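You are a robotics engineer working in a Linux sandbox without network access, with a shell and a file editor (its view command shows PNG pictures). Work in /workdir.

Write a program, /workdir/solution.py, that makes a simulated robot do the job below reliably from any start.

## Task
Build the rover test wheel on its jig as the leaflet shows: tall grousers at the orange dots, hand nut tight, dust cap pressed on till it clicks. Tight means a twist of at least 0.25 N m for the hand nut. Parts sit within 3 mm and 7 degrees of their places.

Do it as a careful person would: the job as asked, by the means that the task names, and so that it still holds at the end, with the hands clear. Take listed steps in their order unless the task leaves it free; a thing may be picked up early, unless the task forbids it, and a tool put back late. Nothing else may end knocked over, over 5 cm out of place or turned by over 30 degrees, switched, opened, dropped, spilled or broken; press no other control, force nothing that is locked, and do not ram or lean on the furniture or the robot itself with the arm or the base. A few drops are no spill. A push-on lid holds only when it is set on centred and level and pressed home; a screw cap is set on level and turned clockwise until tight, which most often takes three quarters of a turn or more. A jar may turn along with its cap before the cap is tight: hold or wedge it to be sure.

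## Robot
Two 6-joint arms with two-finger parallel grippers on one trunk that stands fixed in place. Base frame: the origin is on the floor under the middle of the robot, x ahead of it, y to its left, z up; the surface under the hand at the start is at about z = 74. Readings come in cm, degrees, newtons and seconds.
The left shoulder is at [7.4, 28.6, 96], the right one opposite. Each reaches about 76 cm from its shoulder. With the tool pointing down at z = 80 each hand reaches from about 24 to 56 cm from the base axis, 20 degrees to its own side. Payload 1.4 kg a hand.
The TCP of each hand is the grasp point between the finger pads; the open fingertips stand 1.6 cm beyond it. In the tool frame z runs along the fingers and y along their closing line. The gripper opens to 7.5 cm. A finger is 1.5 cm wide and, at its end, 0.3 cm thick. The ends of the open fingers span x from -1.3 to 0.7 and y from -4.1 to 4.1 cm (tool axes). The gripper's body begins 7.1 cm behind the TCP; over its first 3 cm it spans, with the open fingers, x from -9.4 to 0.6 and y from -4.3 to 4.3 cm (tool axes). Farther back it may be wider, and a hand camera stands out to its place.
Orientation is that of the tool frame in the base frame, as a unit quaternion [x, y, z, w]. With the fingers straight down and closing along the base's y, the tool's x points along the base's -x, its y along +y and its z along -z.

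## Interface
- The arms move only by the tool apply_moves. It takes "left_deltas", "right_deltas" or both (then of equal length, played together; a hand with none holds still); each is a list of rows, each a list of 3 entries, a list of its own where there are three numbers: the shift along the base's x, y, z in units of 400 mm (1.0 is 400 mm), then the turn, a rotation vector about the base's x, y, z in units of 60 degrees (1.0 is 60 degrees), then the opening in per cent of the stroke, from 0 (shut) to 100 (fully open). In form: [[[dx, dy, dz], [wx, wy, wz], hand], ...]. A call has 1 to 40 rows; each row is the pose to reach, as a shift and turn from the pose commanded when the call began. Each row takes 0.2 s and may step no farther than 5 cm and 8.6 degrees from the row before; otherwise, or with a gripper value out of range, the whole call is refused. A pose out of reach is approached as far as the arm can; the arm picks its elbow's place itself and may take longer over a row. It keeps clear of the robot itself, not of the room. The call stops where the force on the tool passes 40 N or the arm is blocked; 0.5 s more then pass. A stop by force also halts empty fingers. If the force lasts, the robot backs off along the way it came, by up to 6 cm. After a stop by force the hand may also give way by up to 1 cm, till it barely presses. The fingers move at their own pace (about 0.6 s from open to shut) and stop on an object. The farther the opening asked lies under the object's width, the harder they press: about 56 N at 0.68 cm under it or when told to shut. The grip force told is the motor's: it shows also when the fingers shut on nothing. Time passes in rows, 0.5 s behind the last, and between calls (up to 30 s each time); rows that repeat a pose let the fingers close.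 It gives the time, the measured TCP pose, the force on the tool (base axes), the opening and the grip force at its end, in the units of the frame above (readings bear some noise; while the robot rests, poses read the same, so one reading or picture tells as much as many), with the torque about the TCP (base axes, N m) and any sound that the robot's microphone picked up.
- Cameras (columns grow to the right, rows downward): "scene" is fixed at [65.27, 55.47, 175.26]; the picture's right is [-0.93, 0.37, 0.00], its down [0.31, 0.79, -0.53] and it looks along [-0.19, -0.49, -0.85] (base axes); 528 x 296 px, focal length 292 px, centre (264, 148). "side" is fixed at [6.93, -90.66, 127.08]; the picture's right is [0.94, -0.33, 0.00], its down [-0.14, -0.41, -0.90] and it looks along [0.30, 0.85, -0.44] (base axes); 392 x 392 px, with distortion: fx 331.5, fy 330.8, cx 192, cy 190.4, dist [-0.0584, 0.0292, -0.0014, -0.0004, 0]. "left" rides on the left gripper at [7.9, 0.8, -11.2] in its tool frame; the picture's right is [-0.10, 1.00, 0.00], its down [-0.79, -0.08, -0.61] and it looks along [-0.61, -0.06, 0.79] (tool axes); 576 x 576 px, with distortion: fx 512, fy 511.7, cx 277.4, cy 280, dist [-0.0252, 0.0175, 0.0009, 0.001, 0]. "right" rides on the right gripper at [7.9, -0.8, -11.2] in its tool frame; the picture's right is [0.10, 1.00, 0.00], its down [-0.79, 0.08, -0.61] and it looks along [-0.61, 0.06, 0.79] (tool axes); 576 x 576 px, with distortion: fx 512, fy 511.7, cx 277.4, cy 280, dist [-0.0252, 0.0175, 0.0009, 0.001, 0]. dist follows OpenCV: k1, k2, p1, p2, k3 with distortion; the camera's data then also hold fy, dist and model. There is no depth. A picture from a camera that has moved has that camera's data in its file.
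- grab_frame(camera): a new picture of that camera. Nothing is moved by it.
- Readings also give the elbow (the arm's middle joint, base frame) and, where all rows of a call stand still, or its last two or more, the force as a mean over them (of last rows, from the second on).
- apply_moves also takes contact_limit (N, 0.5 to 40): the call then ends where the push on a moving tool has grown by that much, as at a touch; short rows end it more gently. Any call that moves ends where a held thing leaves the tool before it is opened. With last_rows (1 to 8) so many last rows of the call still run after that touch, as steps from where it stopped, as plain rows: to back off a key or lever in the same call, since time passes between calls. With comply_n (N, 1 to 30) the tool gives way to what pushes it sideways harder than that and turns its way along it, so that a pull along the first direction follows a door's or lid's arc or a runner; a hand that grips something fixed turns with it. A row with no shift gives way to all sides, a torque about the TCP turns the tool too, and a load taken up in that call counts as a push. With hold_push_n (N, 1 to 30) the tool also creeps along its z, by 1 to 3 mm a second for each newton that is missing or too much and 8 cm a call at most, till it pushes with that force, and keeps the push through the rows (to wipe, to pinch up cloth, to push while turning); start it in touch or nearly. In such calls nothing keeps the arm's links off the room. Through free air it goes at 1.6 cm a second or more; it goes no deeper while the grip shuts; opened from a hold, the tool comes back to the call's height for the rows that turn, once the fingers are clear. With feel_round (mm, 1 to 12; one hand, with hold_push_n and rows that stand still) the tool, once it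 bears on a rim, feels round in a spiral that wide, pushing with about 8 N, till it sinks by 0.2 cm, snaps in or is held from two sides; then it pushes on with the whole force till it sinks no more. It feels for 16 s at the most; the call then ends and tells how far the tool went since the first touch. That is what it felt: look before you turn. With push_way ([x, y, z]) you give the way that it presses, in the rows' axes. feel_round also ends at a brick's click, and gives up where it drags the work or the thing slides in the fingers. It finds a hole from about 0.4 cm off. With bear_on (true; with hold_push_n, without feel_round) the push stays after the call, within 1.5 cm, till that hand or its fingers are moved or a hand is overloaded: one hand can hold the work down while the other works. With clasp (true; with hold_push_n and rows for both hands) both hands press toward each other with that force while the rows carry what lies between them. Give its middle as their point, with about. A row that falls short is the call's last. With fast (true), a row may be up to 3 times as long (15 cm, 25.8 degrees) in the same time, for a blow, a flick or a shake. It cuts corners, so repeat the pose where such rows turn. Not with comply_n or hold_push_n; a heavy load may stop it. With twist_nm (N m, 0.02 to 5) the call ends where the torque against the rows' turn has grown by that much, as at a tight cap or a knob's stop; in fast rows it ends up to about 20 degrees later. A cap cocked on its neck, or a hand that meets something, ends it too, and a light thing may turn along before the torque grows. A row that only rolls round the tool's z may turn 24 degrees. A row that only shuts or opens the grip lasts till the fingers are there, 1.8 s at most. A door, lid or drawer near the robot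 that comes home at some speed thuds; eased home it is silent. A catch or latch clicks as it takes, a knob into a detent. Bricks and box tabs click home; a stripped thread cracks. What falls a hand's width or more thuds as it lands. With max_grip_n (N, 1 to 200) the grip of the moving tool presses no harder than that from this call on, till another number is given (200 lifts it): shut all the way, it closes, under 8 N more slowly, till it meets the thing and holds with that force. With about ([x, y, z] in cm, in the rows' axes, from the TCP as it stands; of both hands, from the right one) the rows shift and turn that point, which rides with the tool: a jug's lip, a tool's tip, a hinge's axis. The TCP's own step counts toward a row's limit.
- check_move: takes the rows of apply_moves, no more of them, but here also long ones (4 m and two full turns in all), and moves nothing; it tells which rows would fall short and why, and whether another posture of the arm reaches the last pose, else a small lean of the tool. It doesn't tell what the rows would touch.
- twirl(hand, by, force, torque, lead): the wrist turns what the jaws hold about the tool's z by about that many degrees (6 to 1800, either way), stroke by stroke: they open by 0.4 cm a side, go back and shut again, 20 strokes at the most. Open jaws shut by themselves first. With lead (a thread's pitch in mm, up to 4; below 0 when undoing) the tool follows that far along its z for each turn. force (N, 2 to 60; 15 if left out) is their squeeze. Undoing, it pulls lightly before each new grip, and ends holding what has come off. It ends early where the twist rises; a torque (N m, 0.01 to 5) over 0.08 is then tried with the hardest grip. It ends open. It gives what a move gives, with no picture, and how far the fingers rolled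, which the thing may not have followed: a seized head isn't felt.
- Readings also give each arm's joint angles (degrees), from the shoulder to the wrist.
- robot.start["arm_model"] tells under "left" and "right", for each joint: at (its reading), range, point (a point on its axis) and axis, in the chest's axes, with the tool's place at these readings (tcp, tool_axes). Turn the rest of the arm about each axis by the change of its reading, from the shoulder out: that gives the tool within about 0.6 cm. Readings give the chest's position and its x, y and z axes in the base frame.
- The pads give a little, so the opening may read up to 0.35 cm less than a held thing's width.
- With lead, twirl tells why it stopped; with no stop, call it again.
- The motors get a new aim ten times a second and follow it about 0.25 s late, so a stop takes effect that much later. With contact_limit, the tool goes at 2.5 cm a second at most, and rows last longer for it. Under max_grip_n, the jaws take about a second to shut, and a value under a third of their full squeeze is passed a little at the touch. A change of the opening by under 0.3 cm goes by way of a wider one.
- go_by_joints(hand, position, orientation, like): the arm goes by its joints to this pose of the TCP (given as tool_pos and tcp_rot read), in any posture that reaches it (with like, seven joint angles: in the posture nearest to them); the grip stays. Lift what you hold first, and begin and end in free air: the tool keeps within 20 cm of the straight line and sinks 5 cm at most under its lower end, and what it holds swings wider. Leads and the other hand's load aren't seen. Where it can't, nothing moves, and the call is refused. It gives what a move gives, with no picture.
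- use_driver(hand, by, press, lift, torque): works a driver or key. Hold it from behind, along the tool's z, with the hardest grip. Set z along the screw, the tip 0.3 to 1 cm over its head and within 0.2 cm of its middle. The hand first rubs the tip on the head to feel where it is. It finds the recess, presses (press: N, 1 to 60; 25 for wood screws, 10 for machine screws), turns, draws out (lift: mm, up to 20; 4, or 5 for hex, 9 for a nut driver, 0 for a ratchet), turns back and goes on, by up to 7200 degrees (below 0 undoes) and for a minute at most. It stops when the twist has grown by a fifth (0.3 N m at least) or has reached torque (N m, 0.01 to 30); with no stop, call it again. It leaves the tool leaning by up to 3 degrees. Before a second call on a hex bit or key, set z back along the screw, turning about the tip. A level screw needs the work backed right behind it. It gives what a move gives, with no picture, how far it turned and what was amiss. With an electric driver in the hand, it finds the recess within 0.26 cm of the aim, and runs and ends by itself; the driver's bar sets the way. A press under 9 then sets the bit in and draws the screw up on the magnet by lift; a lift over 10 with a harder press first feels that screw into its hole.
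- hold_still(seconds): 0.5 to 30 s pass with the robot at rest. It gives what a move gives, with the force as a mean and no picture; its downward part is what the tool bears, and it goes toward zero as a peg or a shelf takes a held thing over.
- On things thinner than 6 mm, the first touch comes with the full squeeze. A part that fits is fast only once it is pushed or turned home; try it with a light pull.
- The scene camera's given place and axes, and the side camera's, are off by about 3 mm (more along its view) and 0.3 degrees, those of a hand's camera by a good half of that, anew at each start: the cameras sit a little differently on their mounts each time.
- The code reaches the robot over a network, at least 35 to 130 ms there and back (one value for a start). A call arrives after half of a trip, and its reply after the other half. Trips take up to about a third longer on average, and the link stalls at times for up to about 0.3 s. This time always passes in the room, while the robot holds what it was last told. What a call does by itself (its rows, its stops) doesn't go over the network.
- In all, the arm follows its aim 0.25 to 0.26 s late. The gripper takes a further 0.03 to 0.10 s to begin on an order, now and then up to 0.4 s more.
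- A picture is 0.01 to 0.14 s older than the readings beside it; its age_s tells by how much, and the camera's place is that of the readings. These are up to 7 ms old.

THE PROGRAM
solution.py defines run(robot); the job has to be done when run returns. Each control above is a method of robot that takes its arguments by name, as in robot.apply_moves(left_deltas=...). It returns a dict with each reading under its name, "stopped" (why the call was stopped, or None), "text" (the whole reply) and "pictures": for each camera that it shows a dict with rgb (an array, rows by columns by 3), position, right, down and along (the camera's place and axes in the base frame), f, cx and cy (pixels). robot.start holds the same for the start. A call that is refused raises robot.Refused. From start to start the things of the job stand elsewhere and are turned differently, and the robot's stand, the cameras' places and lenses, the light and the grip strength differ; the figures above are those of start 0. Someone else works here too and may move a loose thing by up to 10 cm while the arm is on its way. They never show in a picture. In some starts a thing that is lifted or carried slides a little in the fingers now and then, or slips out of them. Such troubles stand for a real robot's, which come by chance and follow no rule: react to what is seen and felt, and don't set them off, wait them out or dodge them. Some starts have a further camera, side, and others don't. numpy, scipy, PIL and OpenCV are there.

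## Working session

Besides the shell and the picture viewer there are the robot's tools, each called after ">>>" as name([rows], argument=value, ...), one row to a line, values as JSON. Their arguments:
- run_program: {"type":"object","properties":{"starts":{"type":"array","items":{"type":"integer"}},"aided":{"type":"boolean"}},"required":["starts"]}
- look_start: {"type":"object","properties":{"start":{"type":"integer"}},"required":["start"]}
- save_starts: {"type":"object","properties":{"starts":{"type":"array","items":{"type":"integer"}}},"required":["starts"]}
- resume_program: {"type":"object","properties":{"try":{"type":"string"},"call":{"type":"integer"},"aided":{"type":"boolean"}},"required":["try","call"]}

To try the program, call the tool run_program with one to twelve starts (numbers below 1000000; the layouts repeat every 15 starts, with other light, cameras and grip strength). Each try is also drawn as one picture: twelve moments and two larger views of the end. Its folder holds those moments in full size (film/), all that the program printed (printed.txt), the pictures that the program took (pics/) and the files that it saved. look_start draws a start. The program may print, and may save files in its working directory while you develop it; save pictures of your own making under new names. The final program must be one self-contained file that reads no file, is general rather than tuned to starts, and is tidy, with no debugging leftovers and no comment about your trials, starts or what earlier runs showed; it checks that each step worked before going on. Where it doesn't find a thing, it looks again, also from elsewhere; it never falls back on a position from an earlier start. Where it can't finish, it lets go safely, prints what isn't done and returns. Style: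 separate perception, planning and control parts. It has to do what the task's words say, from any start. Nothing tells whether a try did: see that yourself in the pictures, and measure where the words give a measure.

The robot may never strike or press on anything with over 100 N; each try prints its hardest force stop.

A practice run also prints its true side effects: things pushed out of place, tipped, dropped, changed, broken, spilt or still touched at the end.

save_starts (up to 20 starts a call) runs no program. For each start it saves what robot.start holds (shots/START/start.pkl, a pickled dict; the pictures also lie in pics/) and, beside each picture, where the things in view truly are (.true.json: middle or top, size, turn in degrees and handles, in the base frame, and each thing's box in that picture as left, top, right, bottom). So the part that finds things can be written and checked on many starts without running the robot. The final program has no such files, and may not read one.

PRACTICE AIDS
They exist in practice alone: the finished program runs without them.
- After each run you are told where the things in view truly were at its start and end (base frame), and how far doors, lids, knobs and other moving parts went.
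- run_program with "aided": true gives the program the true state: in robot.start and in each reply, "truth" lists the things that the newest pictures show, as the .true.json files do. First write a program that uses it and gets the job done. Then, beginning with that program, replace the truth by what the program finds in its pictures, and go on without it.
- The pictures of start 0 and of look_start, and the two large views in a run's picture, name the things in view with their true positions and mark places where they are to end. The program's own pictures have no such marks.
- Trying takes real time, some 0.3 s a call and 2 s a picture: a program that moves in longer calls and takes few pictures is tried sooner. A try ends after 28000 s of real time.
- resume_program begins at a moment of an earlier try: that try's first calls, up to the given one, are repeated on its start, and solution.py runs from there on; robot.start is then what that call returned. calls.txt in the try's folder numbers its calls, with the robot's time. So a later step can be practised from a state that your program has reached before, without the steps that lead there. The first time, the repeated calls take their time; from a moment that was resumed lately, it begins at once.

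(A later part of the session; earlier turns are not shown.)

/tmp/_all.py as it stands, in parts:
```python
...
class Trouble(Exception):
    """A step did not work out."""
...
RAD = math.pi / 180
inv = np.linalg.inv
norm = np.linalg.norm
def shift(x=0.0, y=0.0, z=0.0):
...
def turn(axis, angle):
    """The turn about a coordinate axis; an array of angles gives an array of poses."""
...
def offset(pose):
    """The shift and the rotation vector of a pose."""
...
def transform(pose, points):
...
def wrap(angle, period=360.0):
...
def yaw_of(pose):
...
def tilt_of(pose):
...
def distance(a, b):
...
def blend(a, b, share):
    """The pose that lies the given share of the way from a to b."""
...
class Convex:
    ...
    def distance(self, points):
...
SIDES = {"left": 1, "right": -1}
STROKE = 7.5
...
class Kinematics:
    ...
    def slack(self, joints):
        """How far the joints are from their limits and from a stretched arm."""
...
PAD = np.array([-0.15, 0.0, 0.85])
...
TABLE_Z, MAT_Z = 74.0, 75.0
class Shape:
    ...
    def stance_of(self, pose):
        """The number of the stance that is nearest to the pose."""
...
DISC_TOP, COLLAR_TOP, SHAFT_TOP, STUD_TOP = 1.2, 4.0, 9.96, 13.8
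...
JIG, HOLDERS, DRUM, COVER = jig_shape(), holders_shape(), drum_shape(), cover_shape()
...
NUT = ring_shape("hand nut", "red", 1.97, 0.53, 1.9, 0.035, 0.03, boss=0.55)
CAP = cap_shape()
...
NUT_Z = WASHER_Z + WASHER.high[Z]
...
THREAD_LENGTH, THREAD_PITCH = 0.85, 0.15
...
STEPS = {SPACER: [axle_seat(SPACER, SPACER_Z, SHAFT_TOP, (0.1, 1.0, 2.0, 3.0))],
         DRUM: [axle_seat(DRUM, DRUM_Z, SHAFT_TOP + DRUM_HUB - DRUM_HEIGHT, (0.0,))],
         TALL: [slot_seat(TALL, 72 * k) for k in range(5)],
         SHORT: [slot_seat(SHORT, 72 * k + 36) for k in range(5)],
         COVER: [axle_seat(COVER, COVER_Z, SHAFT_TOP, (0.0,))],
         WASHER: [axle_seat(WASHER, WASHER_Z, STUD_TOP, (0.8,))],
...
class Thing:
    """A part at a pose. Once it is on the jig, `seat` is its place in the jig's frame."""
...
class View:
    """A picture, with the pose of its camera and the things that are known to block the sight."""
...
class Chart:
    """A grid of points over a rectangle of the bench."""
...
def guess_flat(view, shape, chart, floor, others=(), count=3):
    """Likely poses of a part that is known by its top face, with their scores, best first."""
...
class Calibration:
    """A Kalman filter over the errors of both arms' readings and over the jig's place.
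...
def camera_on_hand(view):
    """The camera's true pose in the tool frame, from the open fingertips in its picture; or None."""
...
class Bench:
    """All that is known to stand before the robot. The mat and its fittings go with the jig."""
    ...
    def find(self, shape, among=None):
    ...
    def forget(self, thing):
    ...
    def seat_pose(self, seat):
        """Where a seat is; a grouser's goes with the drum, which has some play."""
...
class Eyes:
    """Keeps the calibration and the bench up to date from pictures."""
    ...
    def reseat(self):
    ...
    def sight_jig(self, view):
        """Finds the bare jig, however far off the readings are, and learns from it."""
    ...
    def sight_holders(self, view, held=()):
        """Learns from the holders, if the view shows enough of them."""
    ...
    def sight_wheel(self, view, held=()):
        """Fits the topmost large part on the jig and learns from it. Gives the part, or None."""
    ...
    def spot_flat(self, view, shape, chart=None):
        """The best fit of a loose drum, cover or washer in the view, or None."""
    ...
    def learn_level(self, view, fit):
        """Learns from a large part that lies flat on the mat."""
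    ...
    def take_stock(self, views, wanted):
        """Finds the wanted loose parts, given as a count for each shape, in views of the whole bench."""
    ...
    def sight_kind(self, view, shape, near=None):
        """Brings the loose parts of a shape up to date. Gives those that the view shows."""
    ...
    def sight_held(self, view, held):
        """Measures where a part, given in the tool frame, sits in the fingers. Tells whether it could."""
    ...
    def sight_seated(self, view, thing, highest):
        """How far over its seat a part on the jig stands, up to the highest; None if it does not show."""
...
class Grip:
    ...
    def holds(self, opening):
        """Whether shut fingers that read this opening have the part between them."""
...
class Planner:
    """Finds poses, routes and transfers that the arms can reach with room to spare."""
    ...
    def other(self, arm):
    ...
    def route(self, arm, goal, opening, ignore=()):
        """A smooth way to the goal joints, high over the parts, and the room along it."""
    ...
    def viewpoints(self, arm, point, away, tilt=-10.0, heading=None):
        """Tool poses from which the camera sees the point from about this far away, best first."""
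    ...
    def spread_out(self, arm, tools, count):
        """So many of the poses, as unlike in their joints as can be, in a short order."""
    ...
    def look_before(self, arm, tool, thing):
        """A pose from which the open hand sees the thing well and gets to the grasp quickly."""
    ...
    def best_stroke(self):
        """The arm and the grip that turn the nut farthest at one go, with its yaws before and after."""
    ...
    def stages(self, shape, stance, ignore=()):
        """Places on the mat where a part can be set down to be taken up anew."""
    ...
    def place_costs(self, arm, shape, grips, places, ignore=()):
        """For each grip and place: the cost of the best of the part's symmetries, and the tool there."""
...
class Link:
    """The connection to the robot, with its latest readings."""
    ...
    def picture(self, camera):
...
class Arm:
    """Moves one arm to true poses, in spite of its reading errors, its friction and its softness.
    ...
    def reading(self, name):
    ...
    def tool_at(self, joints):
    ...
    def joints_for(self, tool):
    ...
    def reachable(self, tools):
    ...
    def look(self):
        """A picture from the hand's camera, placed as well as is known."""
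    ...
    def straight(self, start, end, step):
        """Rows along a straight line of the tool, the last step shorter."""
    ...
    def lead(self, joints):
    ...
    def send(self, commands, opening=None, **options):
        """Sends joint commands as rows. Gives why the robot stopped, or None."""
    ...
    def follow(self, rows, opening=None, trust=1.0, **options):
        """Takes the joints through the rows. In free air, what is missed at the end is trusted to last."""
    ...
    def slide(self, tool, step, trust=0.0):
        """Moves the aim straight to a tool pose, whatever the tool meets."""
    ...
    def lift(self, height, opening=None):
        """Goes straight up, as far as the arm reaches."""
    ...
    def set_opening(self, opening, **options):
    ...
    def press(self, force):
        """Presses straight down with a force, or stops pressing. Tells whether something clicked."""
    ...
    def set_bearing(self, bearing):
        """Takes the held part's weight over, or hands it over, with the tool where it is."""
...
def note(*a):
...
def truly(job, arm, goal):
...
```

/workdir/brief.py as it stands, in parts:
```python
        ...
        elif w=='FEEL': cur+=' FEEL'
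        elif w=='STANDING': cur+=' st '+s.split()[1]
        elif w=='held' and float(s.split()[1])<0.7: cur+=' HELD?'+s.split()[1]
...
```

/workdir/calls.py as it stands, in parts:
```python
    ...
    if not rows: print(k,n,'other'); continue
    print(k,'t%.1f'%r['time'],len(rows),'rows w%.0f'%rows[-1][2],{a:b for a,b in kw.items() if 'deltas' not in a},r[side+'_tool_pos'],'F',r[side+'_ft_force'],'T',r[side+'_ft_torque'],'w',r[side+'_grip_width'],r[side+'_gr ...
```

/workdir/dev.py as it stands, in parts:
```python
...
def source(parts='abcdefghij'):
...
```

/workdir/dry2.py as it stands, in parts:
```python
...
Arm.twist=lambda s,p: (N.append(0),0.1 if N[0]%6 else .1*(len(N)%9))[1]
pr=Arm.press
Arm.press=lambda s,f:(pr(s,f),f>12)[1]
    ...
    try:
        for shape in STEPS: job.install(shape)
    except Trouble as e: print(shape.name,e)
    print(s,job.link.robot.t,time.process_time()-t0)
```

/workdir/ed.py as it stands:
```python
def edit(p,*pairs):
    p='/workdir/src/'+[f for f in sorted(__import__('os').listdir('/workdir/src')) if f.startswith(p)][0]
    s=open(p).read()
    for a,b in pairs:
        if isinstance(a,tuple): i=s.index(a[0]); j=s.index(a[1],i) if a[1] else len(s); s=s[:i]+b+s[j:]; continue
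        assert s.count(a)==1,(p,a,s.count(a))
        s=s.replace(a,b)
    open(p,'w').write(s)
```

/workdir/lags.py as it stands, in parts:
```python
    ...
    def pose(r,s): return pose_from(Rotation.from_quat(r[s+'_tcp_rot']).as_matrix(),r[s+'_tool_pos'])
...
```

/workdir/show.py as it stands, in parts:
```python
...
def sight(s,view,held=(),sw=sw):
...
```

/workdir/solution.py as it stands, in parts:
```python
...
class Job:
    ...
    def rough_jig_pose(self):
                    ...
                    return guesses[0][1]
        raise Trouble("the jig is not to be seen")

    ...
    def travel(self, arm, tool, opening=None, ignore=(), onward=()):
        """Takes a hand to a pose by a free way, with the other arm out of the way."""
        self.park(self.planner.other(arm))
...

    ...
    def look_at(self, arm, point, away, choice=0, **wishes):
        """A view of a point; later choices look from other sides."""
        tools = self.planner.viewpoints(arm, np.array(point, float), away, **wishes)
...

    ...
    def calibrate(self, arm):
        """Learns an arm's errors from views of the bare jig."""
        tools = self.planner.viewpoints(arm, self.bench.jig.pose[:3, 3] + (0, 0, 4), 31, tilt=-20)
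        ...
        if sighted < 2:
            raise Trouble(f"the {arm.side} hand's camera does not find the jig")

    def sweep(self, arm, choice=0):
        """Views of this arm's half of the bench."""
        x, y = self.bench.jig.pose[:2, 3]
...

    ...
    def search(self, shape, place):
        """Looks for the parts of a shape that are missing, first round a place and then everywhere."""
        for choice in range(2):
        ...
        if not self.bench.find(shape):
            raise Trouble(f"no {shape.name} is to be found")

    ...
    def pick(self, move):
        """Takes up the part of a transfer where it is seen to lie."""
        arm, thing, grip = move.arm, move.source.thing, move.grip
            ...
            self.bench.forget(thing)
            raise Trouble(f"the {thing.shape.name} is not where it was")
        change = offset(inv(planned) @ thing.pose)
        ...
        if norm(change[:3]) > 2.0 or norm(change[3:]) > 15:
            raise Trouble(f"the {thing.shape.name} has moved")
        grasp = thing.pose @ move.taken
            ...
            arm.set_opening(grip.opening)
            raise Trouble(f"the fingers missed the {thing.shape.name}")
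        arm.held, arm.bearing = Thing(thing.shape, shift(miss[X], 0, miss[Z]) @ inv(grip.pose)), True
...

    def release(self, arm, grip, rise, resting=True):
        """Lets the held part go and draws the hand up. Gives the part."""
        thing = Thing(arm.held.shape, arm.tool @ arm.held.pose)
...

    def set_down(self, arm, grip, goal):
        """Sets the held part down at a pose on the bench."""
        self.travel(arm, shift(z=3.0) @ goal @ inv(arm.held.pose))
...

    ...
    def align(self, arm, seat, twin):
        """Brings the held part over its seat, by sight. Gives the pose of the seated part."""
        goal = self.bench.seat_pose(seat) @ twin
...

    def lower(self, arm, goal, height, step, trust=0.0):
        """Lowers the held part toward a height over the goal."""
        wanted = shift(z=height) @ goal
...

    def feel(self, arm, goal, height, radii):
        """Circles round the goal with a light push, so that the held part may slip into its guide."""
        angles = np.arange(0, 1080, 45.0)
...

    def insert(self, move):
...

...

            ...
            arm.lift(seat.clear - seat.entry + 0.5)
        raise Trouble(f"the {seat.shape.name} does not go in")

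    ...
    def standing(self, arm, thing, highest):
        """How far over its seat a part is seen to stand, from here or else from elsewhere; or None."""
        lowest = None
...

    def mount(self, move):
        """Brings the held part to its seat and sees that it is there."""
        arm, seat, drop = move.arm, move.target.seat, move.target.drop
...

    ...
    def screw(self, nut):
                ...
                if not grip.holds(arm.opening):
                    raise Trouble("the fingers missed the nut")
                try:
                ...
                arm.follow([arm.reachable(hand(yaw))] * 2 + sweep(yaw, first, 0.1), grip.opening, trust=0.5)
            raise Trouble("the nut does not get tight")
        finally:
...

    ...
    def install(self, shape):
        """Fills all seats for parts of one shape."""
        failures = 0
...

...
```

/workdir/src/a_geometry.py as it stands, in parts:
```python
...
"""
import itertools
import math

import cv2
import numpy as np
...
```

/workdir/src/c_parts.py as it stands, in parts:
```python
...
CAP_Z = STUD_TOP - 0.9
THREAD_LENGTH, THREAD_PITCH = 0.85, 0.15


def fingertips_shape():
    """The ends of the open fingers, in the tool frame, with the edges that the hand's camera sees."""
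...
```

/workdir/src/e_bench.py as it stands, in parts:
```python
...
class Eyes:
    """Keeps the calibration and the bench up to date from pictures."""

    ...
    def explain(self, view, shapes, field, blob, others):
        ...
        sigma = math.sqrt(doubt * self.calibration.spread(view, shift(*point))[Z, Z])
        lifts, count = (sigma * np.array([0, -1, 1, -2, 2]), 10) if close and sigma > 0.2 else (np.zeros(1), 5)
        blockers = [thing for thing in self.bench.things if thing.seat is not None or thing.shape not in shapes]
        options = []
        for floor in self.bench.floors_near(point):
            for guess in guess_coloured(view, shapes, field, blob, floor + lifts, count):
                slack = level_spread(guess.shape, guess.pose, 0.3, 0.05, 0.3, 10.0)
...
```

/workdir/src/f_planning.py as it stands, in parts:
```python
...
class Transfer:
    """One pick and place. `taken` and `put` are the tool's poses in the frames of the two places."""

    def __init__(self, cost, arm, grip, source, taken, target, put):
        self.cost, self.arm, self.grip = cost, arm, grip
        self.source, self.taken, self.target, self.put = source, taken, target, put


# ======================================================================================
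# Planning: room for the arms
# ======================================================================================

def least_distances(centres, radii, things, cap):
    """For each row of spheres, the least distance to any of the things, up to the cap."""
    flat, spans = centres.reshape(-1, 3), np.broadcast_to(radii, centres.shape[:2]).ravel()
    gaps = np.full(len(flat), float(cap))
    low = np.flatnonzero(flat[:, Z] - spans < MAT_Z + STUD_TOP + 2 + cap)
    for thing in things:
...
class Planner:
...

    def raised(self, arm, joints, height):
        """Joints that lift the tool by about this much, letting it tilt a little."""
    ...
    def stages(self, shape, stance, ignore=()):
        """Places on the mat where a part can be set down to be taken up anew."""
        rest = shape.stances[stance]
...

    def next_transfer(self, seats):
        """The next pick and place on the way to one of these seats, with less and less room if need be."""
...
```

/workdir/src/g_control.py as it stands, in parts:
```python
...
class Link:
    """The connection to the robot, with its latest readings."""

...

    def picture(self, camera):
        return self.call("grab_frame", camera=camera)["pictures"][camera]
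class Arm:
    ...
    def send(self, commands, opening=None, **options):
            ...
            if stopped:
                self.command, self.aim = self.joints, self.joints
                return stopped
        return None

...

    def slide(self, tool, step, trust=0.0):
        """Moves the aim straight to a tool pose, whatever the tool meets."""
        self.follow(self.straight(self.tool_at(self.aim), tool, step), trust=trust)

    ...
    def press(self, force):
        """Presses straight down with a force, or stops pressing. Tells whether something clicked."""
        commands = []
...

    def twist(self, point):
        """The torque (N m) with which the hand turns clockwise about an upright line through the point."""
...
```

```bash
cd /workdir; mkdir -p old/src_014; cp src/* old/src_014/; python - <<'E'
from ed import edit
edit('e',('''        lifts, count = (sigma * np.array([0, -1, 1, -2, 2]), 10) if close and sigma > 0.2 else (np.zeros(1), 5)
''','''        lifts = sigma * np.array([0, -1, 1, -2, 2] if close and sigma > 0.2 else [0])
'''),('floor + lifts, count):','floor + lifts, 12 if close else 5):'))
edit('f',('''    """One pick and place. `taken` and `put` are the tool's poses in the frames of the two places."""

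    def __init__(self, cost, arm, grip, source, taken, target, put):
        self.cost, self.arm, self.grip = cost, arm, grip
        self.source, self.taken, self.target, self.put = source, taken, target, put
''','''    """One pick and place. `taken` and `put` are the tool's poses in the frames of the two places."""

    def __init__(self, cost, arm, grip, source, taken, target, put):
        self.cost, self.arm, self.grip = cost, arm, grip
        self.source, self.taken, self.target, self.put = source, taken, target, put

    @property
    def origin(self):
        """The part's pose before the transfer, turned as the grip has it."""
        return self.source.thing.pose @ self.taken @ inv(self.grip.pose)

    @property
    def twin(self):
        """The part's pose in the target's frame, turned as the grip has it."""
        return self.put @ inv(self.grip.pose)
'''),
('''    def raised(self, arm''','''    def room_at(self, arm, tool, opening, ignore=()):
        """The room that the arm has with the tool at a pose; -inf if it does not reach there."""
        joints = arm.joints_for(tool[None])
        return self.room(arm, joints, opening, ignore)[0] if arm.chain.slack(joints)[0] > 1 else -np.inf

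    def raised(self, arm'''),
('''    def next_transfer(''','''    def refuge(self, move):
        """A pose at which the held part of a failed transfer can be set down."""
        shape = move.source.thing.shape
        places = self.stages(shape, shape.stance_of(move.origin)) if shape.colour else []
        if places:
            costs, tools = self.place_costs(move.arm, shape, [move.grip], places)
            costs = costs[0] + [distance(place.pose, move.origin) / 50 for place in places]
            if np.isfinite(costs.min()):
                return places[costs.argmin()].pose @ tools[0, costs.argmin()] @ inv(move.grip.pose)
        return move.origin

    def resting_tool(self, arm, grip, goal):
        """The tool pose that sets the held part down at the goal, as nearly level as the room allows."""
        corners = arm.held.shape.corners
        for share in (0.0, 0.3, 0.6, 1.0):
            tool = blend(goal @ inv(arm.held.pose), goal @ grip.pose, share)
            gap = transform(tool @ arm.held.pose, corners)[:, Z].min() - transform(goal, corners)[:, Z].min()
            tool = shift(z=-gap) @ tool
            if self.room_at(arm, tool, grip.opening) > -0.3:
                return tool
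        return shift(z=max((tool - goal @ grip.pose)[Z, 3], 0.0)) @ goal @ grip.pose

    def next_transfer('''))
edit('g',(('''    """The connection to the robot''','''    def picture'''),'''    """The connection to the robot, with its latest readings and all that it has heard."""

    def __init__(self, robot):
        self.robot, self.readings, self.sounds = robot, dict(robot.start), []

    def call(self, name, **arguments):
        try:
            reply = getattr(self.robot, name)(**arguments)
        except self.robot.Refused as refusal:
            raise Trouble(f"the robot refused: {refusal}") from refusal
        self.readings.update(reply)
        self.sounds += re.findall(r"\\w+", str(reply.get("heard") or ""))
        return reply

    @property
    def clicked(self):
        """Whether something has clicked home and not popped off again."""
        sounds = [sound for sound in self.sounds if sound in ("click", "snap", "pop")]
        return bool(sounds) and sounds[-1] != "pop"

'''),
('''                self.command, self.aim = self.joints, self.joints
                return stopped
''','''                self.command, self.aim, self.pressing = self.joints, self.joints, 0.0
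                self.held = None if "left the tool" in stopped else self.held
                return stopped
'''),
(('''        """Presses straight down''','''    def twist'''),'''        """Presses straight down with a force, or stops pressing. Tells whether it got that far."""
        commands = []
        for self.pressing in np.linspace(self.pressing, force, 2 + int(abs(force - self.pressing) / 2))[1:]:
            commands.append(self.aim + self.lead(self.aim))
        return not self.send(commands)

'''))
edit('a',('import math\n','import math\nimport re\n'))
E
cat > src/h_task.py <<'E'


# ======================================================================================
# The task: getting about and finding things
# ======================================================================================

FULL_GRIP = 200


class Workplace:
    """The robot at its bench: it knows where things are and gets its hands there."""

    def __init__(self, robot):
        self.link = Link(robot)
        jig_pose = self.rough_jig_pose()
        self.calibration = Calibration(robot.start, jig_pose)
        self.bench = Bench(jig_pose)
        self.eyes = Eyes(self.calibration, self.bench)
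        self.arms = [Arm(self.link, side, self.calibration) for side in SIDES]
        self.planner = Planner(self.bench, self.arms)
        self.empty = {shape: list(seats) for shape, seats in STEPS.items()}

    @property
    def wanted(self):
        return {shape: len(seats) for shape, seats in self.empty.items()}

    def rough_jig_pose(self):
        """The likeliest place of the jig in any camera's picture."""
        chart, guesses = Chart((22, 78), (-40, 40), 0.5), []
        pictures = self.link.readings["pictures"]
        for again, camera in itertools.product((False, True), ("scene", "left", "right", "side")):
            if camera in pictures:
                view = View(self.link.picture(camera) if again else pictures[camera])
                guesses += guess_flat(view, JIG, chart, MAT_Z, count=1)
                if guesses and guesses[-1][0] > 0.55:
                    break
        if not guesses:
            raise Trouble("the jig is not to be seen")
        return max(guesses, key=lambda guess: guess[0])[1]

    def travel(self, arm, tool, opening=None):
        """Takes a hand to a pose by a free way, with the other arm out of the way."""
        self.park(self.planner.other(arm))
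        self.go(arm, arm.reachable(tool), opening)

    def go(self, arm, goal, opening=None, ignore=(), onward=(), trust=1.0):
        width = arm.opening if opening is None else max(opening, arm.opening)
        path, room = self.planner.route(arm, goal, width, ignore)
        arm.go(goal, path, np.maximum(1.4 * room, 1.5), opening, onward, trust)

    def park(self, arm):
        home = np.array([20.0 * SIDES[arm.side], 2, -2, 75, 0, 0])
        if norm(arm.joints - home) > 10:
            self.go(arm, home)

    def nearest_arm(self, point):
        return min(self.arms, key=lambda arm: norm(arm.chain.base[:2, 3] - point[:2]))

    def look_at(self, arm, point, away, choice=0, **wishes):
        """A view of a point; later choices look from other sides."""
        tools = self.planner.viewpoints(arm, np.array(point, float), away, **wishes)
        if not len(tools):
            return None
        if choice:
            tools = self.planner.spread_out(arm, tools[:25], choice + 1)
        self.travel(arm, tools[min(choice, len(tools) - 1)], None if arm.held else STROKE)
        return arm.look()

    def calibrate(self, arm):
        """Learns an arm's errors from views of the bare jig."""
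        sighted, camera = 0, None
        for away in (31, 38):
            tools = self.planner.viewpoints(arm, self.bench.jig.pose[:3, 3] + (0, 0, 4), away, tilt=-20)
            tools = tools[tools[:, 2, 3] > MAT_Z + STUD_TOP + 4]
            for tool in self.planner.spread_out(arm, tools[:60], 4) if len(tools) else ():
                self.travel(arm, tool, STROKE)
                view = arm.look()
                if camera is None:
                    camera = camera_on_hand(view)
                    arm.camera = view.camera = arm.camera if camera is None else camera
                    self.calibration.place(view)
                if self.eyes.sight_jig(view):
                    sighted += 1
                    self.eyes.sight_holders(view)
            if sighted >= 2:
                return
        raise Trouble(f"the {arm.side} hand's camera does not find the jig")

    def sweep(self, arm, choice):
        """Views of this arm's half of the bench."""
        x, y = self.bench.jig.pose[:2, 3]
        sign, views = SIDES[arm.side], []
        for ahead, aside in ((-19, 10), (0, 20), (-1, 39), (-19, 32)):
            view = self.look_at(arm, (x + ahead, y + sign * aside, MAT_Z), 37, choice, tilt=5, heading=0)
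            if view:
                self.eyes.sight_holders(view)
                for shape in (DRUM, COVER):
                    fit = self.eyes.spot_flat(view, shape) if self.wanted[shape] else None
                    if fit and fit.seen > 0.5 and fit.support > 0.6:
                        self.eyes.learn_level(view, fit)
                views.append(view)
        return views

    def survey(self, choice=0, calibrate=False):
        """Looks over the whole bench and takes stock of the loose parts."""
        views = []
        for arm in self.arms[::-1]:
            if calibrate:
                self.calibrate(arm)
            views += self.sweep(arm, choice)
        for view in views:
            self.calibration.place(view)
        self.eyes.reseat()
        self.eyes.take_stock(views, self.wanted)
        note("survey", [(shape.name, len(self.bench.find(shape))) for shape in STEPS if self.missing(shape)])

    def missing(self, shape):
        return len(self.bench.find(shape)) < self.wanted[shape]

    def search(self, shape, place):
        """Looks for the parts of a shape that are missing, first round a place and then everywhere."""
        point = np.array([*place[:2], MAT_Z])
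        arm = self.nearest_arm(point)
        for arm, choice in ((arm, 0), (arm, 1), (self.planner.other(arm), 0)):
            view = self.missing(shape) and self.look_at(arm, point, 36, choice, tilt=5)
            if view:
                self.eyes.sight_holders(view)
                self.eyes.sight_kind(view, shape)
        for choice in range(3):
            if self.missing(shape) and (choice == 0 or not self.bench.find(shape)):
                self.survey(choice)

    def standing(self, arm, thing, highest):
        """How far over its seat a part is seen to stand, from here or else from elsewhere; or None."""
        heights = []
        for choice in range(4):
            view = arm.look() if choice == 0 else self.look_at(self.nearest_arm(thing.middle), thing.middle, 22,
                                                                choice - 1, tilt=-25)
            if view:
                self.eyes.sight_wheel(view)
                height = self.eyes.sight_seated(view, thing, highest)
                heights += [] if height is None else [height]
            if len(heights) > 1 or (heights and heights[0] < SEATED):
                break
        return min(heights, default=None)


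# ======================================================================================
# The task: the nut
# ======================================================================================

class NutDriver:
    """Turns the nut down with one hand, stroke by stroke, and measures the twist that it bears."""

    # The running grip slips before the twist can do harm. The twist aimed at leaves room for the joints' friction.
    RUNNING_GRIP, SNUG_TWIST, TIGHT_TWIST = 40, 0.15, 0.45
    MOST_TURNS = 12

    def __init__(self, place, nut):
        self.place, self.nut = place, nut
        self.arm, self.grip, self.first, self.last = place.planner.best_stroke()
        self.height, self.snug, self.idle = THREAD_LENGTH, False, [0.12]

    @property
    def axis(self):
        return self.place.bench.jig.pose[:3, 3]

    @property
    def yaw(self):
        return self.first + wrap(yaw_of(self.arm.tool @ inv(self.grip.pose)) - self.first + 90) - 90

    @property
    def twist(self):
        return self.arm.twist(self.axis) - np.median(self.idle)

    def tool(self, yaw, lift=0.0):
        return shift(*self.axis) @ shift(z=NUT_Z + self.height + lift) @ turn(Z, yaw) @ self.grip.pose

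    def swing(self, start, end, lift):
        yaws = np.linspace(start, end, 3 + int(abs(end - start) / 8))
        return list(self.arm.reachable([self.tool(yaw, lift) for yaw in yaws]))

    def reach_down(self):
        """Brings the open fingers down beside the nut, by sight."""
        arm, eyes = self.arm, self.place.eyes
        self.place.travel(arm, self.tool(self.first, 2.8), self.grip.opening)
        view = arm.look()
        eyes.sight_wheel(view)
        height = eyes.sight_seated(view, self.nut, STUD_TOP - NUT_Z)
        self.height = self.height if height is None else max(height, 0.0)
        note(" screw", arm.side, self.first, self.last, tilt_of(self.grip.pose), self.height)
        hover = self.tool(self.first, 1.5)
        arm.go(arm.reachable(hover), onward=arm.straight(hover, self.tool(self.first), 0.6), trust=0.5)

    def take_hold(self, force):
        self.arm.set_opening(0.0, max_grip_n=force)
        if not self.grip.holds(self.arm.opening):
            raise Trouble("the fingers missed the nut")

    def run_down(self):
        """Turns the nut through a stroke, or till it is snug."""
        self.take_hold(self.RUNNING_GRIP)
        try:
            self.arm.follow(self.swing(self.yaw, self.last, -0.25), trust=0.0, twist_nm=self.SNUG_TWIST)
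        except Stopped:
            self.snug = True
            return
        self.snug = self.twist > self.SNUG_TWIST
        if not self.snug:
            self.idle.append(self.arm.twist(self.axis))
        note("  stroke", self.height, self.arm.twist(self.axis), (inv(self.place.bench.jig.pose) @ self.arm.tool @ inv(self.grip.pose))[:3, 3], self.arm.reading("grip_force"))

    def twist_home(self):
        """Turns the snug nut on, little by little. Gives the twist if it gets tight, else None."""
        self.take_hold(FULL_GRIP)
        yaw, twist, start = self.yaw, 0.0, self.yaw
        while twist < self.TIGHT_TWIST:
            yaw -= np.clip((self.TIGHT_TWIST + 0.1 - twist) / 0.3, 0.5, 2.0)
            if yaw < self.last or (yaw < start - 10 and twist < self.SNUG_TWIST):
                self.snug = twist > self.SNUG_TWIST
                return None
            self.arm.follow([self.arm.reachable(self.tool(yaw, -0.1))] * 2, trust=0.0)
            twist = self.twist
            note("  twist", yaw, twist, self.arm.reading("ft_torque"), self.arm.reading("grip_force"))
        return twist

    def swing_back(self):
        yaw = self.yaw
        self.height = max(self.height - THREAD_PITCH * (self.first - yaw) / 360, 0.0)
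        rows = [self.arm.reachable(self.tool(yaw))] * 2 + self.swing(yaw, self.first, 0.1)
        self.arm.follow(rows, self.grip.opening, trust=0.5)

    def screw(self):
        self.reach_down()
        for _ in range(math.ceil(360 * self.MOST_TURNS / (self.first - self.last))):
            if not self.snug:
                self.run_down()
            if self.snug and self.yaw > self.last + 12:
                twist = self.twist_home()
                if twist:
                    return twist
            if self.snug or self.yaw < self.last + 30:
                self.swing_back()
        raise Trouble("the nut does not get tight")

    def tighten(self):
        """Gives the twist (N m) that the tight nut has borne."""
        for tries_left in (3, 2, 1, 0):
            try:
                return self.screw()
            except Trouble as trouble:
                note("TROUBLE", trouble)
                if not tries_left:
                    raise
            finally:
                self.arm.follow([self.arm.joints] * 2, self.grip.opening, trust=0.0)
                self.arm.lift(4.0)


# ======================================================================================
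# The task: the leaflet's steps
# ======================================================================================

class Job(Workplace):
    """Takes the parts up one by one, puts them on the jig and sees that they are there."""

    MOST_FAILURES = 8

    def __init__(self, robot):
        super().__init__(robot)
        self.twist, self.doubts = None, []

    # ----- taking parts up and setting them down

    def inspect(self, move):
        """Looks at the part of a transfer from close by, till it is seen where the hand expects it."""
        arm, thing = move.arm, move.source.thing
        room = self.planner.room_at(arm, thing.pose @ move.taken, move.grip.opening, [thing])
        for _ in range(3):
            expected = thing.pose
            self.travel(arm, self.planner.look_before(arm, expected @ move.taken, thing), STROKE)
            view = arm.look()
            self.eyes.sight_holders(view)
            if thing not in self.eyes.sight_kind(view, thing.shape, thing.middle):
                self.bench.forget(thing)
                raise Trouble(f"the {thing.shape.name} is not where it was")
            change = offset(inv(expected) @ thing.pose)
            note("pick", arm.side, thing.shape.name, thing.middle, "change", change, "cost", move.cost, "seat" if move.target.seat else "stage")
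            if self.planner.room_at(arm, thing.pose @ move.taken, move.grip.opening, [thing]) < min(room - 0.25, 0.1):
                raise Trouble(f"the {thing.shape.name} has moved")
            if norm(change[:3]) < 2.0 and norm(change[3:]) < 15:
                return

    def pick(self, move):
        """Takes up the part of a transfer where it is seen to lie."""
        self.inspect(move)
        arm, thing, grip = move.arm, move.source.thing, move.grip
        grasp = thing.pose @ move.taken
        hover = shift(z=move.source.rise) @ grasp
        descent = arm.straight(hover, shift(z=-grip.press) @ grasp, 1.2)
        self.go(arm, arm.reachable(hover), grip.opening, [thing], descent, trust=0.0)
        miss = (inv(arm.tool) @ grasp @ shift(*PAD))[:3, 3] - PAD
        if norm(miss) > 1.0:
            raise Trouble(f"the fingers do not get down to the {thing.shape.name}")
        arm.set_opening(0.0, max_grip_n=FULL_GRIP)
        note(" miss", miss, "width", arm.opening, grip.width)
        self.bench.forget(thing)
        if not grip.holds(arm.opening):
            raise Trouble(f"the fingers missed the {thing.shape.name}")
        arm.held, arm.bearing = Thing(thing.shape, shift(miss[X], 0, miss[Z]) @ inv(grip.pose)), True
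        arm.lift(move.source.rise)
        self.check_held(arm, grip)

    def check_held(self, arm, grip):
        """Sees how the held part sits in the fingers. Gives the view, and the part as it blocks the sight."""
        view = arm.look()
        if not grip.holds(arm.opening):
            raise Trouble(f"the {arm.held.shape.name} has slipped out of the fingers")
        self.eyes.sight_held(view, arm.held)
        return view, [Thing(arm.held.shape, view.tool @ arm.held.pose)]

    def release(self, arm, grip, rise, resting=True):
        """Lets the held part go and draws the hand up. Gives the part."""
        thing = Thing(arm.held.shape, arm.tool @ arm.held.pose)
        if resting:
            arm.set_bearing(False)
        arm.set_opening(grip.opening)
        arm.held = None
        arm.lift(rise)
        return thing

    def set_down(self, arm, grip, goal):
        """Sets the held part down at a pose on the bench."""
        self.travel(arm, shift(z=3.0) @ self.planner.resting_tool(arm, grip, goal))
        self.eyes.sight_holders(*self.check_held(arm, grip))
        tool = self.planner.resting_tool(arm, grip, goal)
        hover, rest = shift(z=1.5) @ tool, shift(z=-0.3) @ tool
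        arm.go(arm.reachable(hover), onward=arm.straight(hover, rest, 0.5), trust=0.0)
        note(" set down", offset(inv(goal) @ arm.tool @ arm.held.pose))
        thing = self.release(arm, grip, 4.0)
        thing.pose = shift(*(thing.pose - goal)[:2, 3]) @ goal
        self.bench.loose.append(thing)

    def recover(self, move):
        """Frees the hand after a transfer has failed; a part that it still holds is set down."""
        arm = move.arm
        for tries_left in (2, 1, 0):
            try:
                if not (arm.held and move.grip.holds(arm.opening)):
                    arm.held = None
                    arm.set_opening(max(move.grip.opening, arm.opening))
                    arm.lift(4.0)
                    return
                foot = transform(arm.tool @ arm.held.pose, arm.held.shape.corners)[:, Z].min()
                on_jig = norm((arm.tool - self.bench.jig.pose)[:2, 3]) < 12
                arm.lift(max(MAT_Z + STUD_TOP + 1 - foot, 0.5) if on_jig else 2.0)
                self.set_down(arm, move.grip, self.planner.refuge(move) if tries_left else move.origin)
                return
            except Trouble as trouble:
                note("TROUBLE", trouble)
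                if not tries_left:
                    raise

    # ----- putting parts on the jig

    def align(self, move):
        """Brings the held part over its seat, by sight. Gives the pose of the seated part."""
        arm, seat = move.arm, move.target.seat
        goal = self.bench.seat_pose(seat) @ move.twin
        self.travel(arm, shift(z=seat.clear) @ goal @ inv(arm.held.pose))
        for count in range(5):
            if count < 2:
                anchor = self.eyes.sight_wheel(*self.check_held(arm, move.grip))
                goal = self.bench.seat_pose(seat) @ move.twin
                truly(self, arm, goal)
                if self.planner.room_at(arm, shift(z=move.target.drop) @ goal @ inv(arm.held.pose), arm.opening) < -0.3:
                    raise Trouble(f"the {seat.shape.name} sits badly in the fingers")
            hover = shift(z=seat.clear) @ goal
            error = offset(inv(hover) @ arm.tool @ arm.held.pose)
            note("  err", error, anchor and anchor.shape.name)
            if norm(error[:2]) < seat.play and norm(error[3:]) < 1.5:
                break
            arm.go(arm.reachable(hover @ inv(arm.held.pose)), trust=0.6)
        return goal

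    def lower(self, arm, goal, height, step, trust=0.0):
        """Lowers the held part toward a height over the goal."""
        wanted = shift(z=height) @ goal
        arm.slide(wanted @ inv(arm.held.pose), step, trust)
        note(" lower", height, offset(inv(wanted) @ arm.tool @ arm.held.pose))

    def feel(self, arm, goal, height, radii):
        """Circles round the goal with a light push, so that the held part may slip into its guide."""
        angles = np.arange(0, 1080, 45.0)
        circles = [shift(radius * math.cos(angle * RAD), radius * math.sin(angle * RAD), height)
                   for radius, angle in zip(np.linspace(*radii, len(angles)), angles)]
        tools = np.array(circles + [shift(z=height)] * 2) @ goal @ inv(arm.held.pose)
        arm.follow(list(arm.reachable(tools)), trust=0.0)
        note(" FEEL", radii, offset(inv(shift(z=height) @ goal) @ arm.tool @ arm.held.pose))

    def sink(self, arm, goal, height, step, enough):
        """Lowers the held part toward a height, feeling about if need be. Tells whether it got low enough."""
        def sunk():
            error = (arm.tool @ arm.held.pose - goal)[:3, 3]
            return self.link.clicked or (error[Z] < enough and norm(error[:2]) < 0.6)

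        self.lower(arm, goal, height, step)
        for radii in ((0.25, 0.5), (0.5, 0.8)):
            if not sunk():
                reached = (arm.tool @ arm.held.pose - goal)[Z, 3]
                self.feel(arm, goal, max(height, reached - 1.0), radii)
                if height < reached - 1.0:
                    self.lower(arm, goal, height, step)
        return sunk()

    def insert(self, move):
        """Threads the held part on to its guide and takes it down to where it is let go."""
        arm, seat, drop = move.arm, move.target.seat, move.target.drop
        self.link.sounds.clear()
        for _ in range(3):
            goal = self.align(move)
            if seat.clear > seat.entry + 2:
                self.lower(arm, goal, seat.entry + 0.8, 1.2, trust=0.7)
            if self.sink(arm, goal, seat.entry - 1.2, 0.4, seat.entry - 0.6):
                if seat.shape is CAP:
                    if self.click_home(arm):
                        return
                elif self.sink(arm, goal, drop or -0.4, 0.9, drop + 1.0 if drop else SEATED):
                    return
            arm.lift(max(seat.clear - (arm.tool @ arm.held.pose - goal)[Z, 3], 0.5))
        raise Trouble(f"the {seat.shape.name} does not go in")

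    def click_home(self, arm):
        """Presses the held cap down, harder and harder, till it clicks. Tells whether it did."""
        for force in range(4, 29, 4):
            if self.link.clicked or not arm.press(force):
                break
            note(" press", force, (inv(self.bench.jig.pose) @ arm.tool @ arm.held.pose)[:3, 3], tilt_of(arm.tool @ arm.held.pose), arm.reading("ft_force"))
        arm.press(0.0)
        return self.link.clicked

    def push_down(self, move, height):
        """Takes a part that has stuck on its way to the seat and works it down."""
        arm, seat, grip = move.arm, move.target.seat, move.grip
        goal = self.bench.seat_pose(seat) @ move.twin
        grasp = shift(z=max(height, move.target.drop)) @ goal @ grip.pose
        hover = shift(z=3.0) @ grasp
        self.travel(arm, hover, grip.opening)
        arm.slide(grasp, 0.8)
        arm.set_opening(0.0, max_grip_n=FULL_GRIP)
        arm.held, arm.bearing = Thing(seat.shape, inv(arm.tool) @ shift(z=height) @ goal), False
        try:
            if grip.holds(arm.opening):
                self.sink(arm, goal, max(move.target.drop - max(height, move.target.drop), -height) + height - min(height, 0.8), 0.5, SEATED)
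        finally:
            self.release(arm, grip, 4.0)

    def mount(self, move):
        """Brings the held part to its seat and sees that it is there."""
        arm, seat, drop = move.arm, move.target.seat, move.target.drop
        self.insert(move)
        self.release(arm, move.grip, min(seat.clear - drop, 7.0), resting=not drop)
        thing = Thing(seat.shape, self.bench.jig.pose @ seat.pose, seat.pose)
        self.bench.mounted.append(thing)
        height = self.standing(arm, thing, seat.entry)
        note(" STANDING", height)
        if height is None:
            self.bench.mounted.remove(thing)
            self.search(seat.shape, thing.middle)
            if not self.missing(seat.shape):
                raise Trouble(f"the {seat.shape.name} has fallen off")
            self.bench.mounted.append(thing)
        elif seat.shape is NUT:
            self.twist = NutDriver(self, thing).tighten()
            height = self.standing(arm, thing, seat.entry)
            note(" STANDING", height)
        self.empty[seat.shape].remove(seat)
        if height is None or height > SEATED:
            self.doubts.append(f"a {seat.shape.name} is not seen to sit in its place")

    # ----- the leaflet

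    def install(self, shape):
        """Fills all seats for parts of one shape."""
        failures = 0
        while self.empty[shape]:
            if not self.bench.find(shape):
                self.search(shape, self.bench.jig.middle)
            if not self.bench.find(shape):
                raise Trouble(f"no {shape.name} is to be found")
            move = self.planner.next_transfer(self.empty[shape])
            try:
                self.pick(move)
                if move.target.seat:
                    self.mount(move)
                    failures = 0
                else:
                    self.set_down(move.arm, move.grip, move.target.pose @ move.twin)
                    failures += 0.5
            except Trouble as trouble:
                note("TROUBLE", trouble)
                failures += 1
                place = move.arm.tool[:3, 3]
                self.planner.shun(move)
                self.recover(move)
                if self.empty[move.source.thing.shape]:
                    self.search(move.source.thing.shape, place)
            if failures > self.MOST_FAILURES:
                raise Trouble(f"the {shape.name} does not get to its place")

    def build(self):
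        self.survey(calibrate=True)
        if any(map(self.missing, STEPS)):
            self.survey(1)
        for shape in STEPS:
            self.install(shape)


def run(robot):
    job = Job(robot)
    job.build()
    for arm in job.arms:
        job.park(arm)
    print(job.twist, job.doubts)
E
```

```text
(no output)
```

```bash
cd /workdir; python - <<'E'
from ed import edit
edit('c',('THREAD_LENGTH, THREAD_PITCH = 0.85, 0.15\n','THREAD_LENGTH, THREAD_PITCH = 0.85, 0.15\n# A part that is measured to stand less than this over its seat is home.\nSEATED = 0.35\n'))
edit('f',('''    def refuge(self''','''    def shun(self, move):
        """Keeps later transfers away from the tool pose at which this one has failed."""
        pose = move.target.pose @ move.put if move.arm.held else move.source.thing.pose @ move.taken
        self.shunned.append((move.arm.side, pose))

    def refuge(self'''))
edit('g',('''    def slide(self, tool, step, trust=0.0):
        """Moves the aim straight to a tool pose, whatever the tool meets."""
        self.follow(self.straight(self.tool_at(self.aim), tool, step), trust=trust)''','''    def slide(self, tool, step, trust=0.0, **options):
        """Moves the aim straight to a tool pose, whatever the tool meets."""
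        self.follow(self.straight(self.tool_at(self.aim), tool, step), trust=trust, **options)'''))
edit('h',('''    def standing(self, arm, thing, highest):
        """How far over its seat a part is seen to stand, from here or else from elsewhere; or None."""''',
'''    def standing(self, arm, thing, highest, expected=0.0):
        """How much higher than expected a part stands on the jig, seen from here or from elsewhere; or None."""'''),
('heights += [] if height is None else [height]','heights += [] if height is None else [height - expected]'),
(('    def push_down(','    # ----- the leaflet'),'''    def work_down(self, move):
        """Takes hold of a part that has stuck where it was let go, and works it down."""
        arm, grip, drop = move.arm, move.grip, move.target.drop
        goal = self.bench.seat_pose(move.target.seat) @ move.twin
        self.travel(arm, shift(z=drop + 3.0) @ goal @ grip.pose, grip.opening)
        arm.slide(shift(z=drop) @ goal @ grip.pose, 0.8)
        arm.set_opening(0.0, max_grip_n=FULL_GRIP)
        arm.held, arm.bearing = Thing(move.target.seat.shape, inv(grip.pose)), False
        self.feel(arm, goal, drop - 0.5, (0.3, 0.1))
        self.release(arm, grip, 4.0)

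    def mount(self, move):
        """Brings the held part to its seat and sees that it is there."""
        arm, seat, drop = move.arm, move.target.seat, move.target.drop
        self.insert(move)
        self.release(arm, move.grip, min(seat.clear - drop, 7.0), resting=not drop)
        thing = Thing(seat.shape, self.bench.jig.pose @ seat.pose, seat.pose)
        self.bench.mounted.append(thing)
        expected = THREAD_LENGTH if seat.shape is NUT else 0.0
        height = self.standing(arm, thing, seat.entry, expected)
        note(" STANDING", height)
        if height is None:
            self.bench.mounted.remove(thing)
            self.search(seat.shape, thing.middle)
            if not self.missing(seat.shape):
                raise Trouble(f"the {seat.shape.name} has fallen off")
            self.bench.mounted.append(thing)
        self.empty[seat.shape].remove(seat)
        if height is not None and height > SEATED and seat.shape is not CAP:
            self.work_down(move)
            height = self.standing(arm, thing, seat.entry, expected)
            note(" STANDING", height)
        if height is None or height > SEATED:
            self.doubts.append(f"a {seat.shape.name} is not seen to sit in its place")

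    def tighten(self):
        nut = self.bench.find(NUT, self.bench.mounted)[0]
        driver = NutDriver(self, nut)
        self.twist = driver.tighten()
        height = self.standing(driver.arm, nut, STUD_TOP - NUT_Z)
        note(" STANDING", height)
        if height is None or height > SEATED:
            self.doubts.append("the hand nut is tight, but not seen to be down on the washer")

'''),
(('''            self.install(shape)


def run''',None),'''            self.install(shape)
            if shape is NUT:
                self.tighten()

    def withdraw(self):
        """Takes both hands clear. A part that is still held is lowered on to what lies below it."""
        for arm in self.arms:
            if arm.held:
                foot = transform(arm.tool @ arm.held.pose, arm.held.shape.corners)[:, Z].min()
                with contextlib.suppress(Trouble):
                    arm.slide(shift(z=MAT_Z - foot) @ arm.tool, 0.5, contact_limit=15)
                arm.set_opening(min(arm.opening + 1.5, STROKE))
                arm.held = None
            for rise in (0.0, 8.0):
                with contextlib.suppress(Trouble):
                    if rise:
                        arm.lift(rise)
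                    self.park(arm)
                    break

    def report(self):
        undone = [f"{count} x {shape.name} not fitted" for shape, count in self.wanted.items() if count]
        undone += ["the hand nut is not tight"] * (self.twist is None) + self.doubts
        if undone:
            return "Not done: " + "; ".join(undone) + "."
        return f"The wheel is built: the hand nut bore {self.twist:.2f} N m and the dust cap clicked."


def run(robot):
    job = None
    try:
        job = Job(robot)
        job.build()
    except Trouble as trouble:
        print(f"Stopped: {trouble}.")
    if job:
        job.withdraw()
    print(job.report() if job else "Not done: the wheel is not begun.")
'''))
edit('a',('import itertools\n','import contextlib\nimport itertools\n'))
E
sed -i 's/^pr=Arm.press/pr=Arm.press; S=[0]/; s/^Arm.press=.*/Arm.press=lambda s,f:(pr(s,f),f>10 and s.link.sounds.append("snap"))[0]/; s/for shape in STEPS: job.install(shape)/job.survey=lambda *a,**k:None; job.build(); job.withdraw(); print(job.report())/; s/except Trouble as e: print(shape.name,e)/except Trouble as e: print(e)/' dry2.py; timeout 500 python dry2.py 2>&1 | tail -20
```

```text
The wheel is built: the hand nut bore 0.70 N m and the dust cap clicked.
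0 462.20000000000016 15.046581383000001
The wheel is built: the hand nut bore 0.50 N m and the dust cap clicked.
1 475.0000000000002 11.368369859999998
```

```bash
cd /workdir; python -c "import dev; dev.build()"
```

```text
(no output)
```

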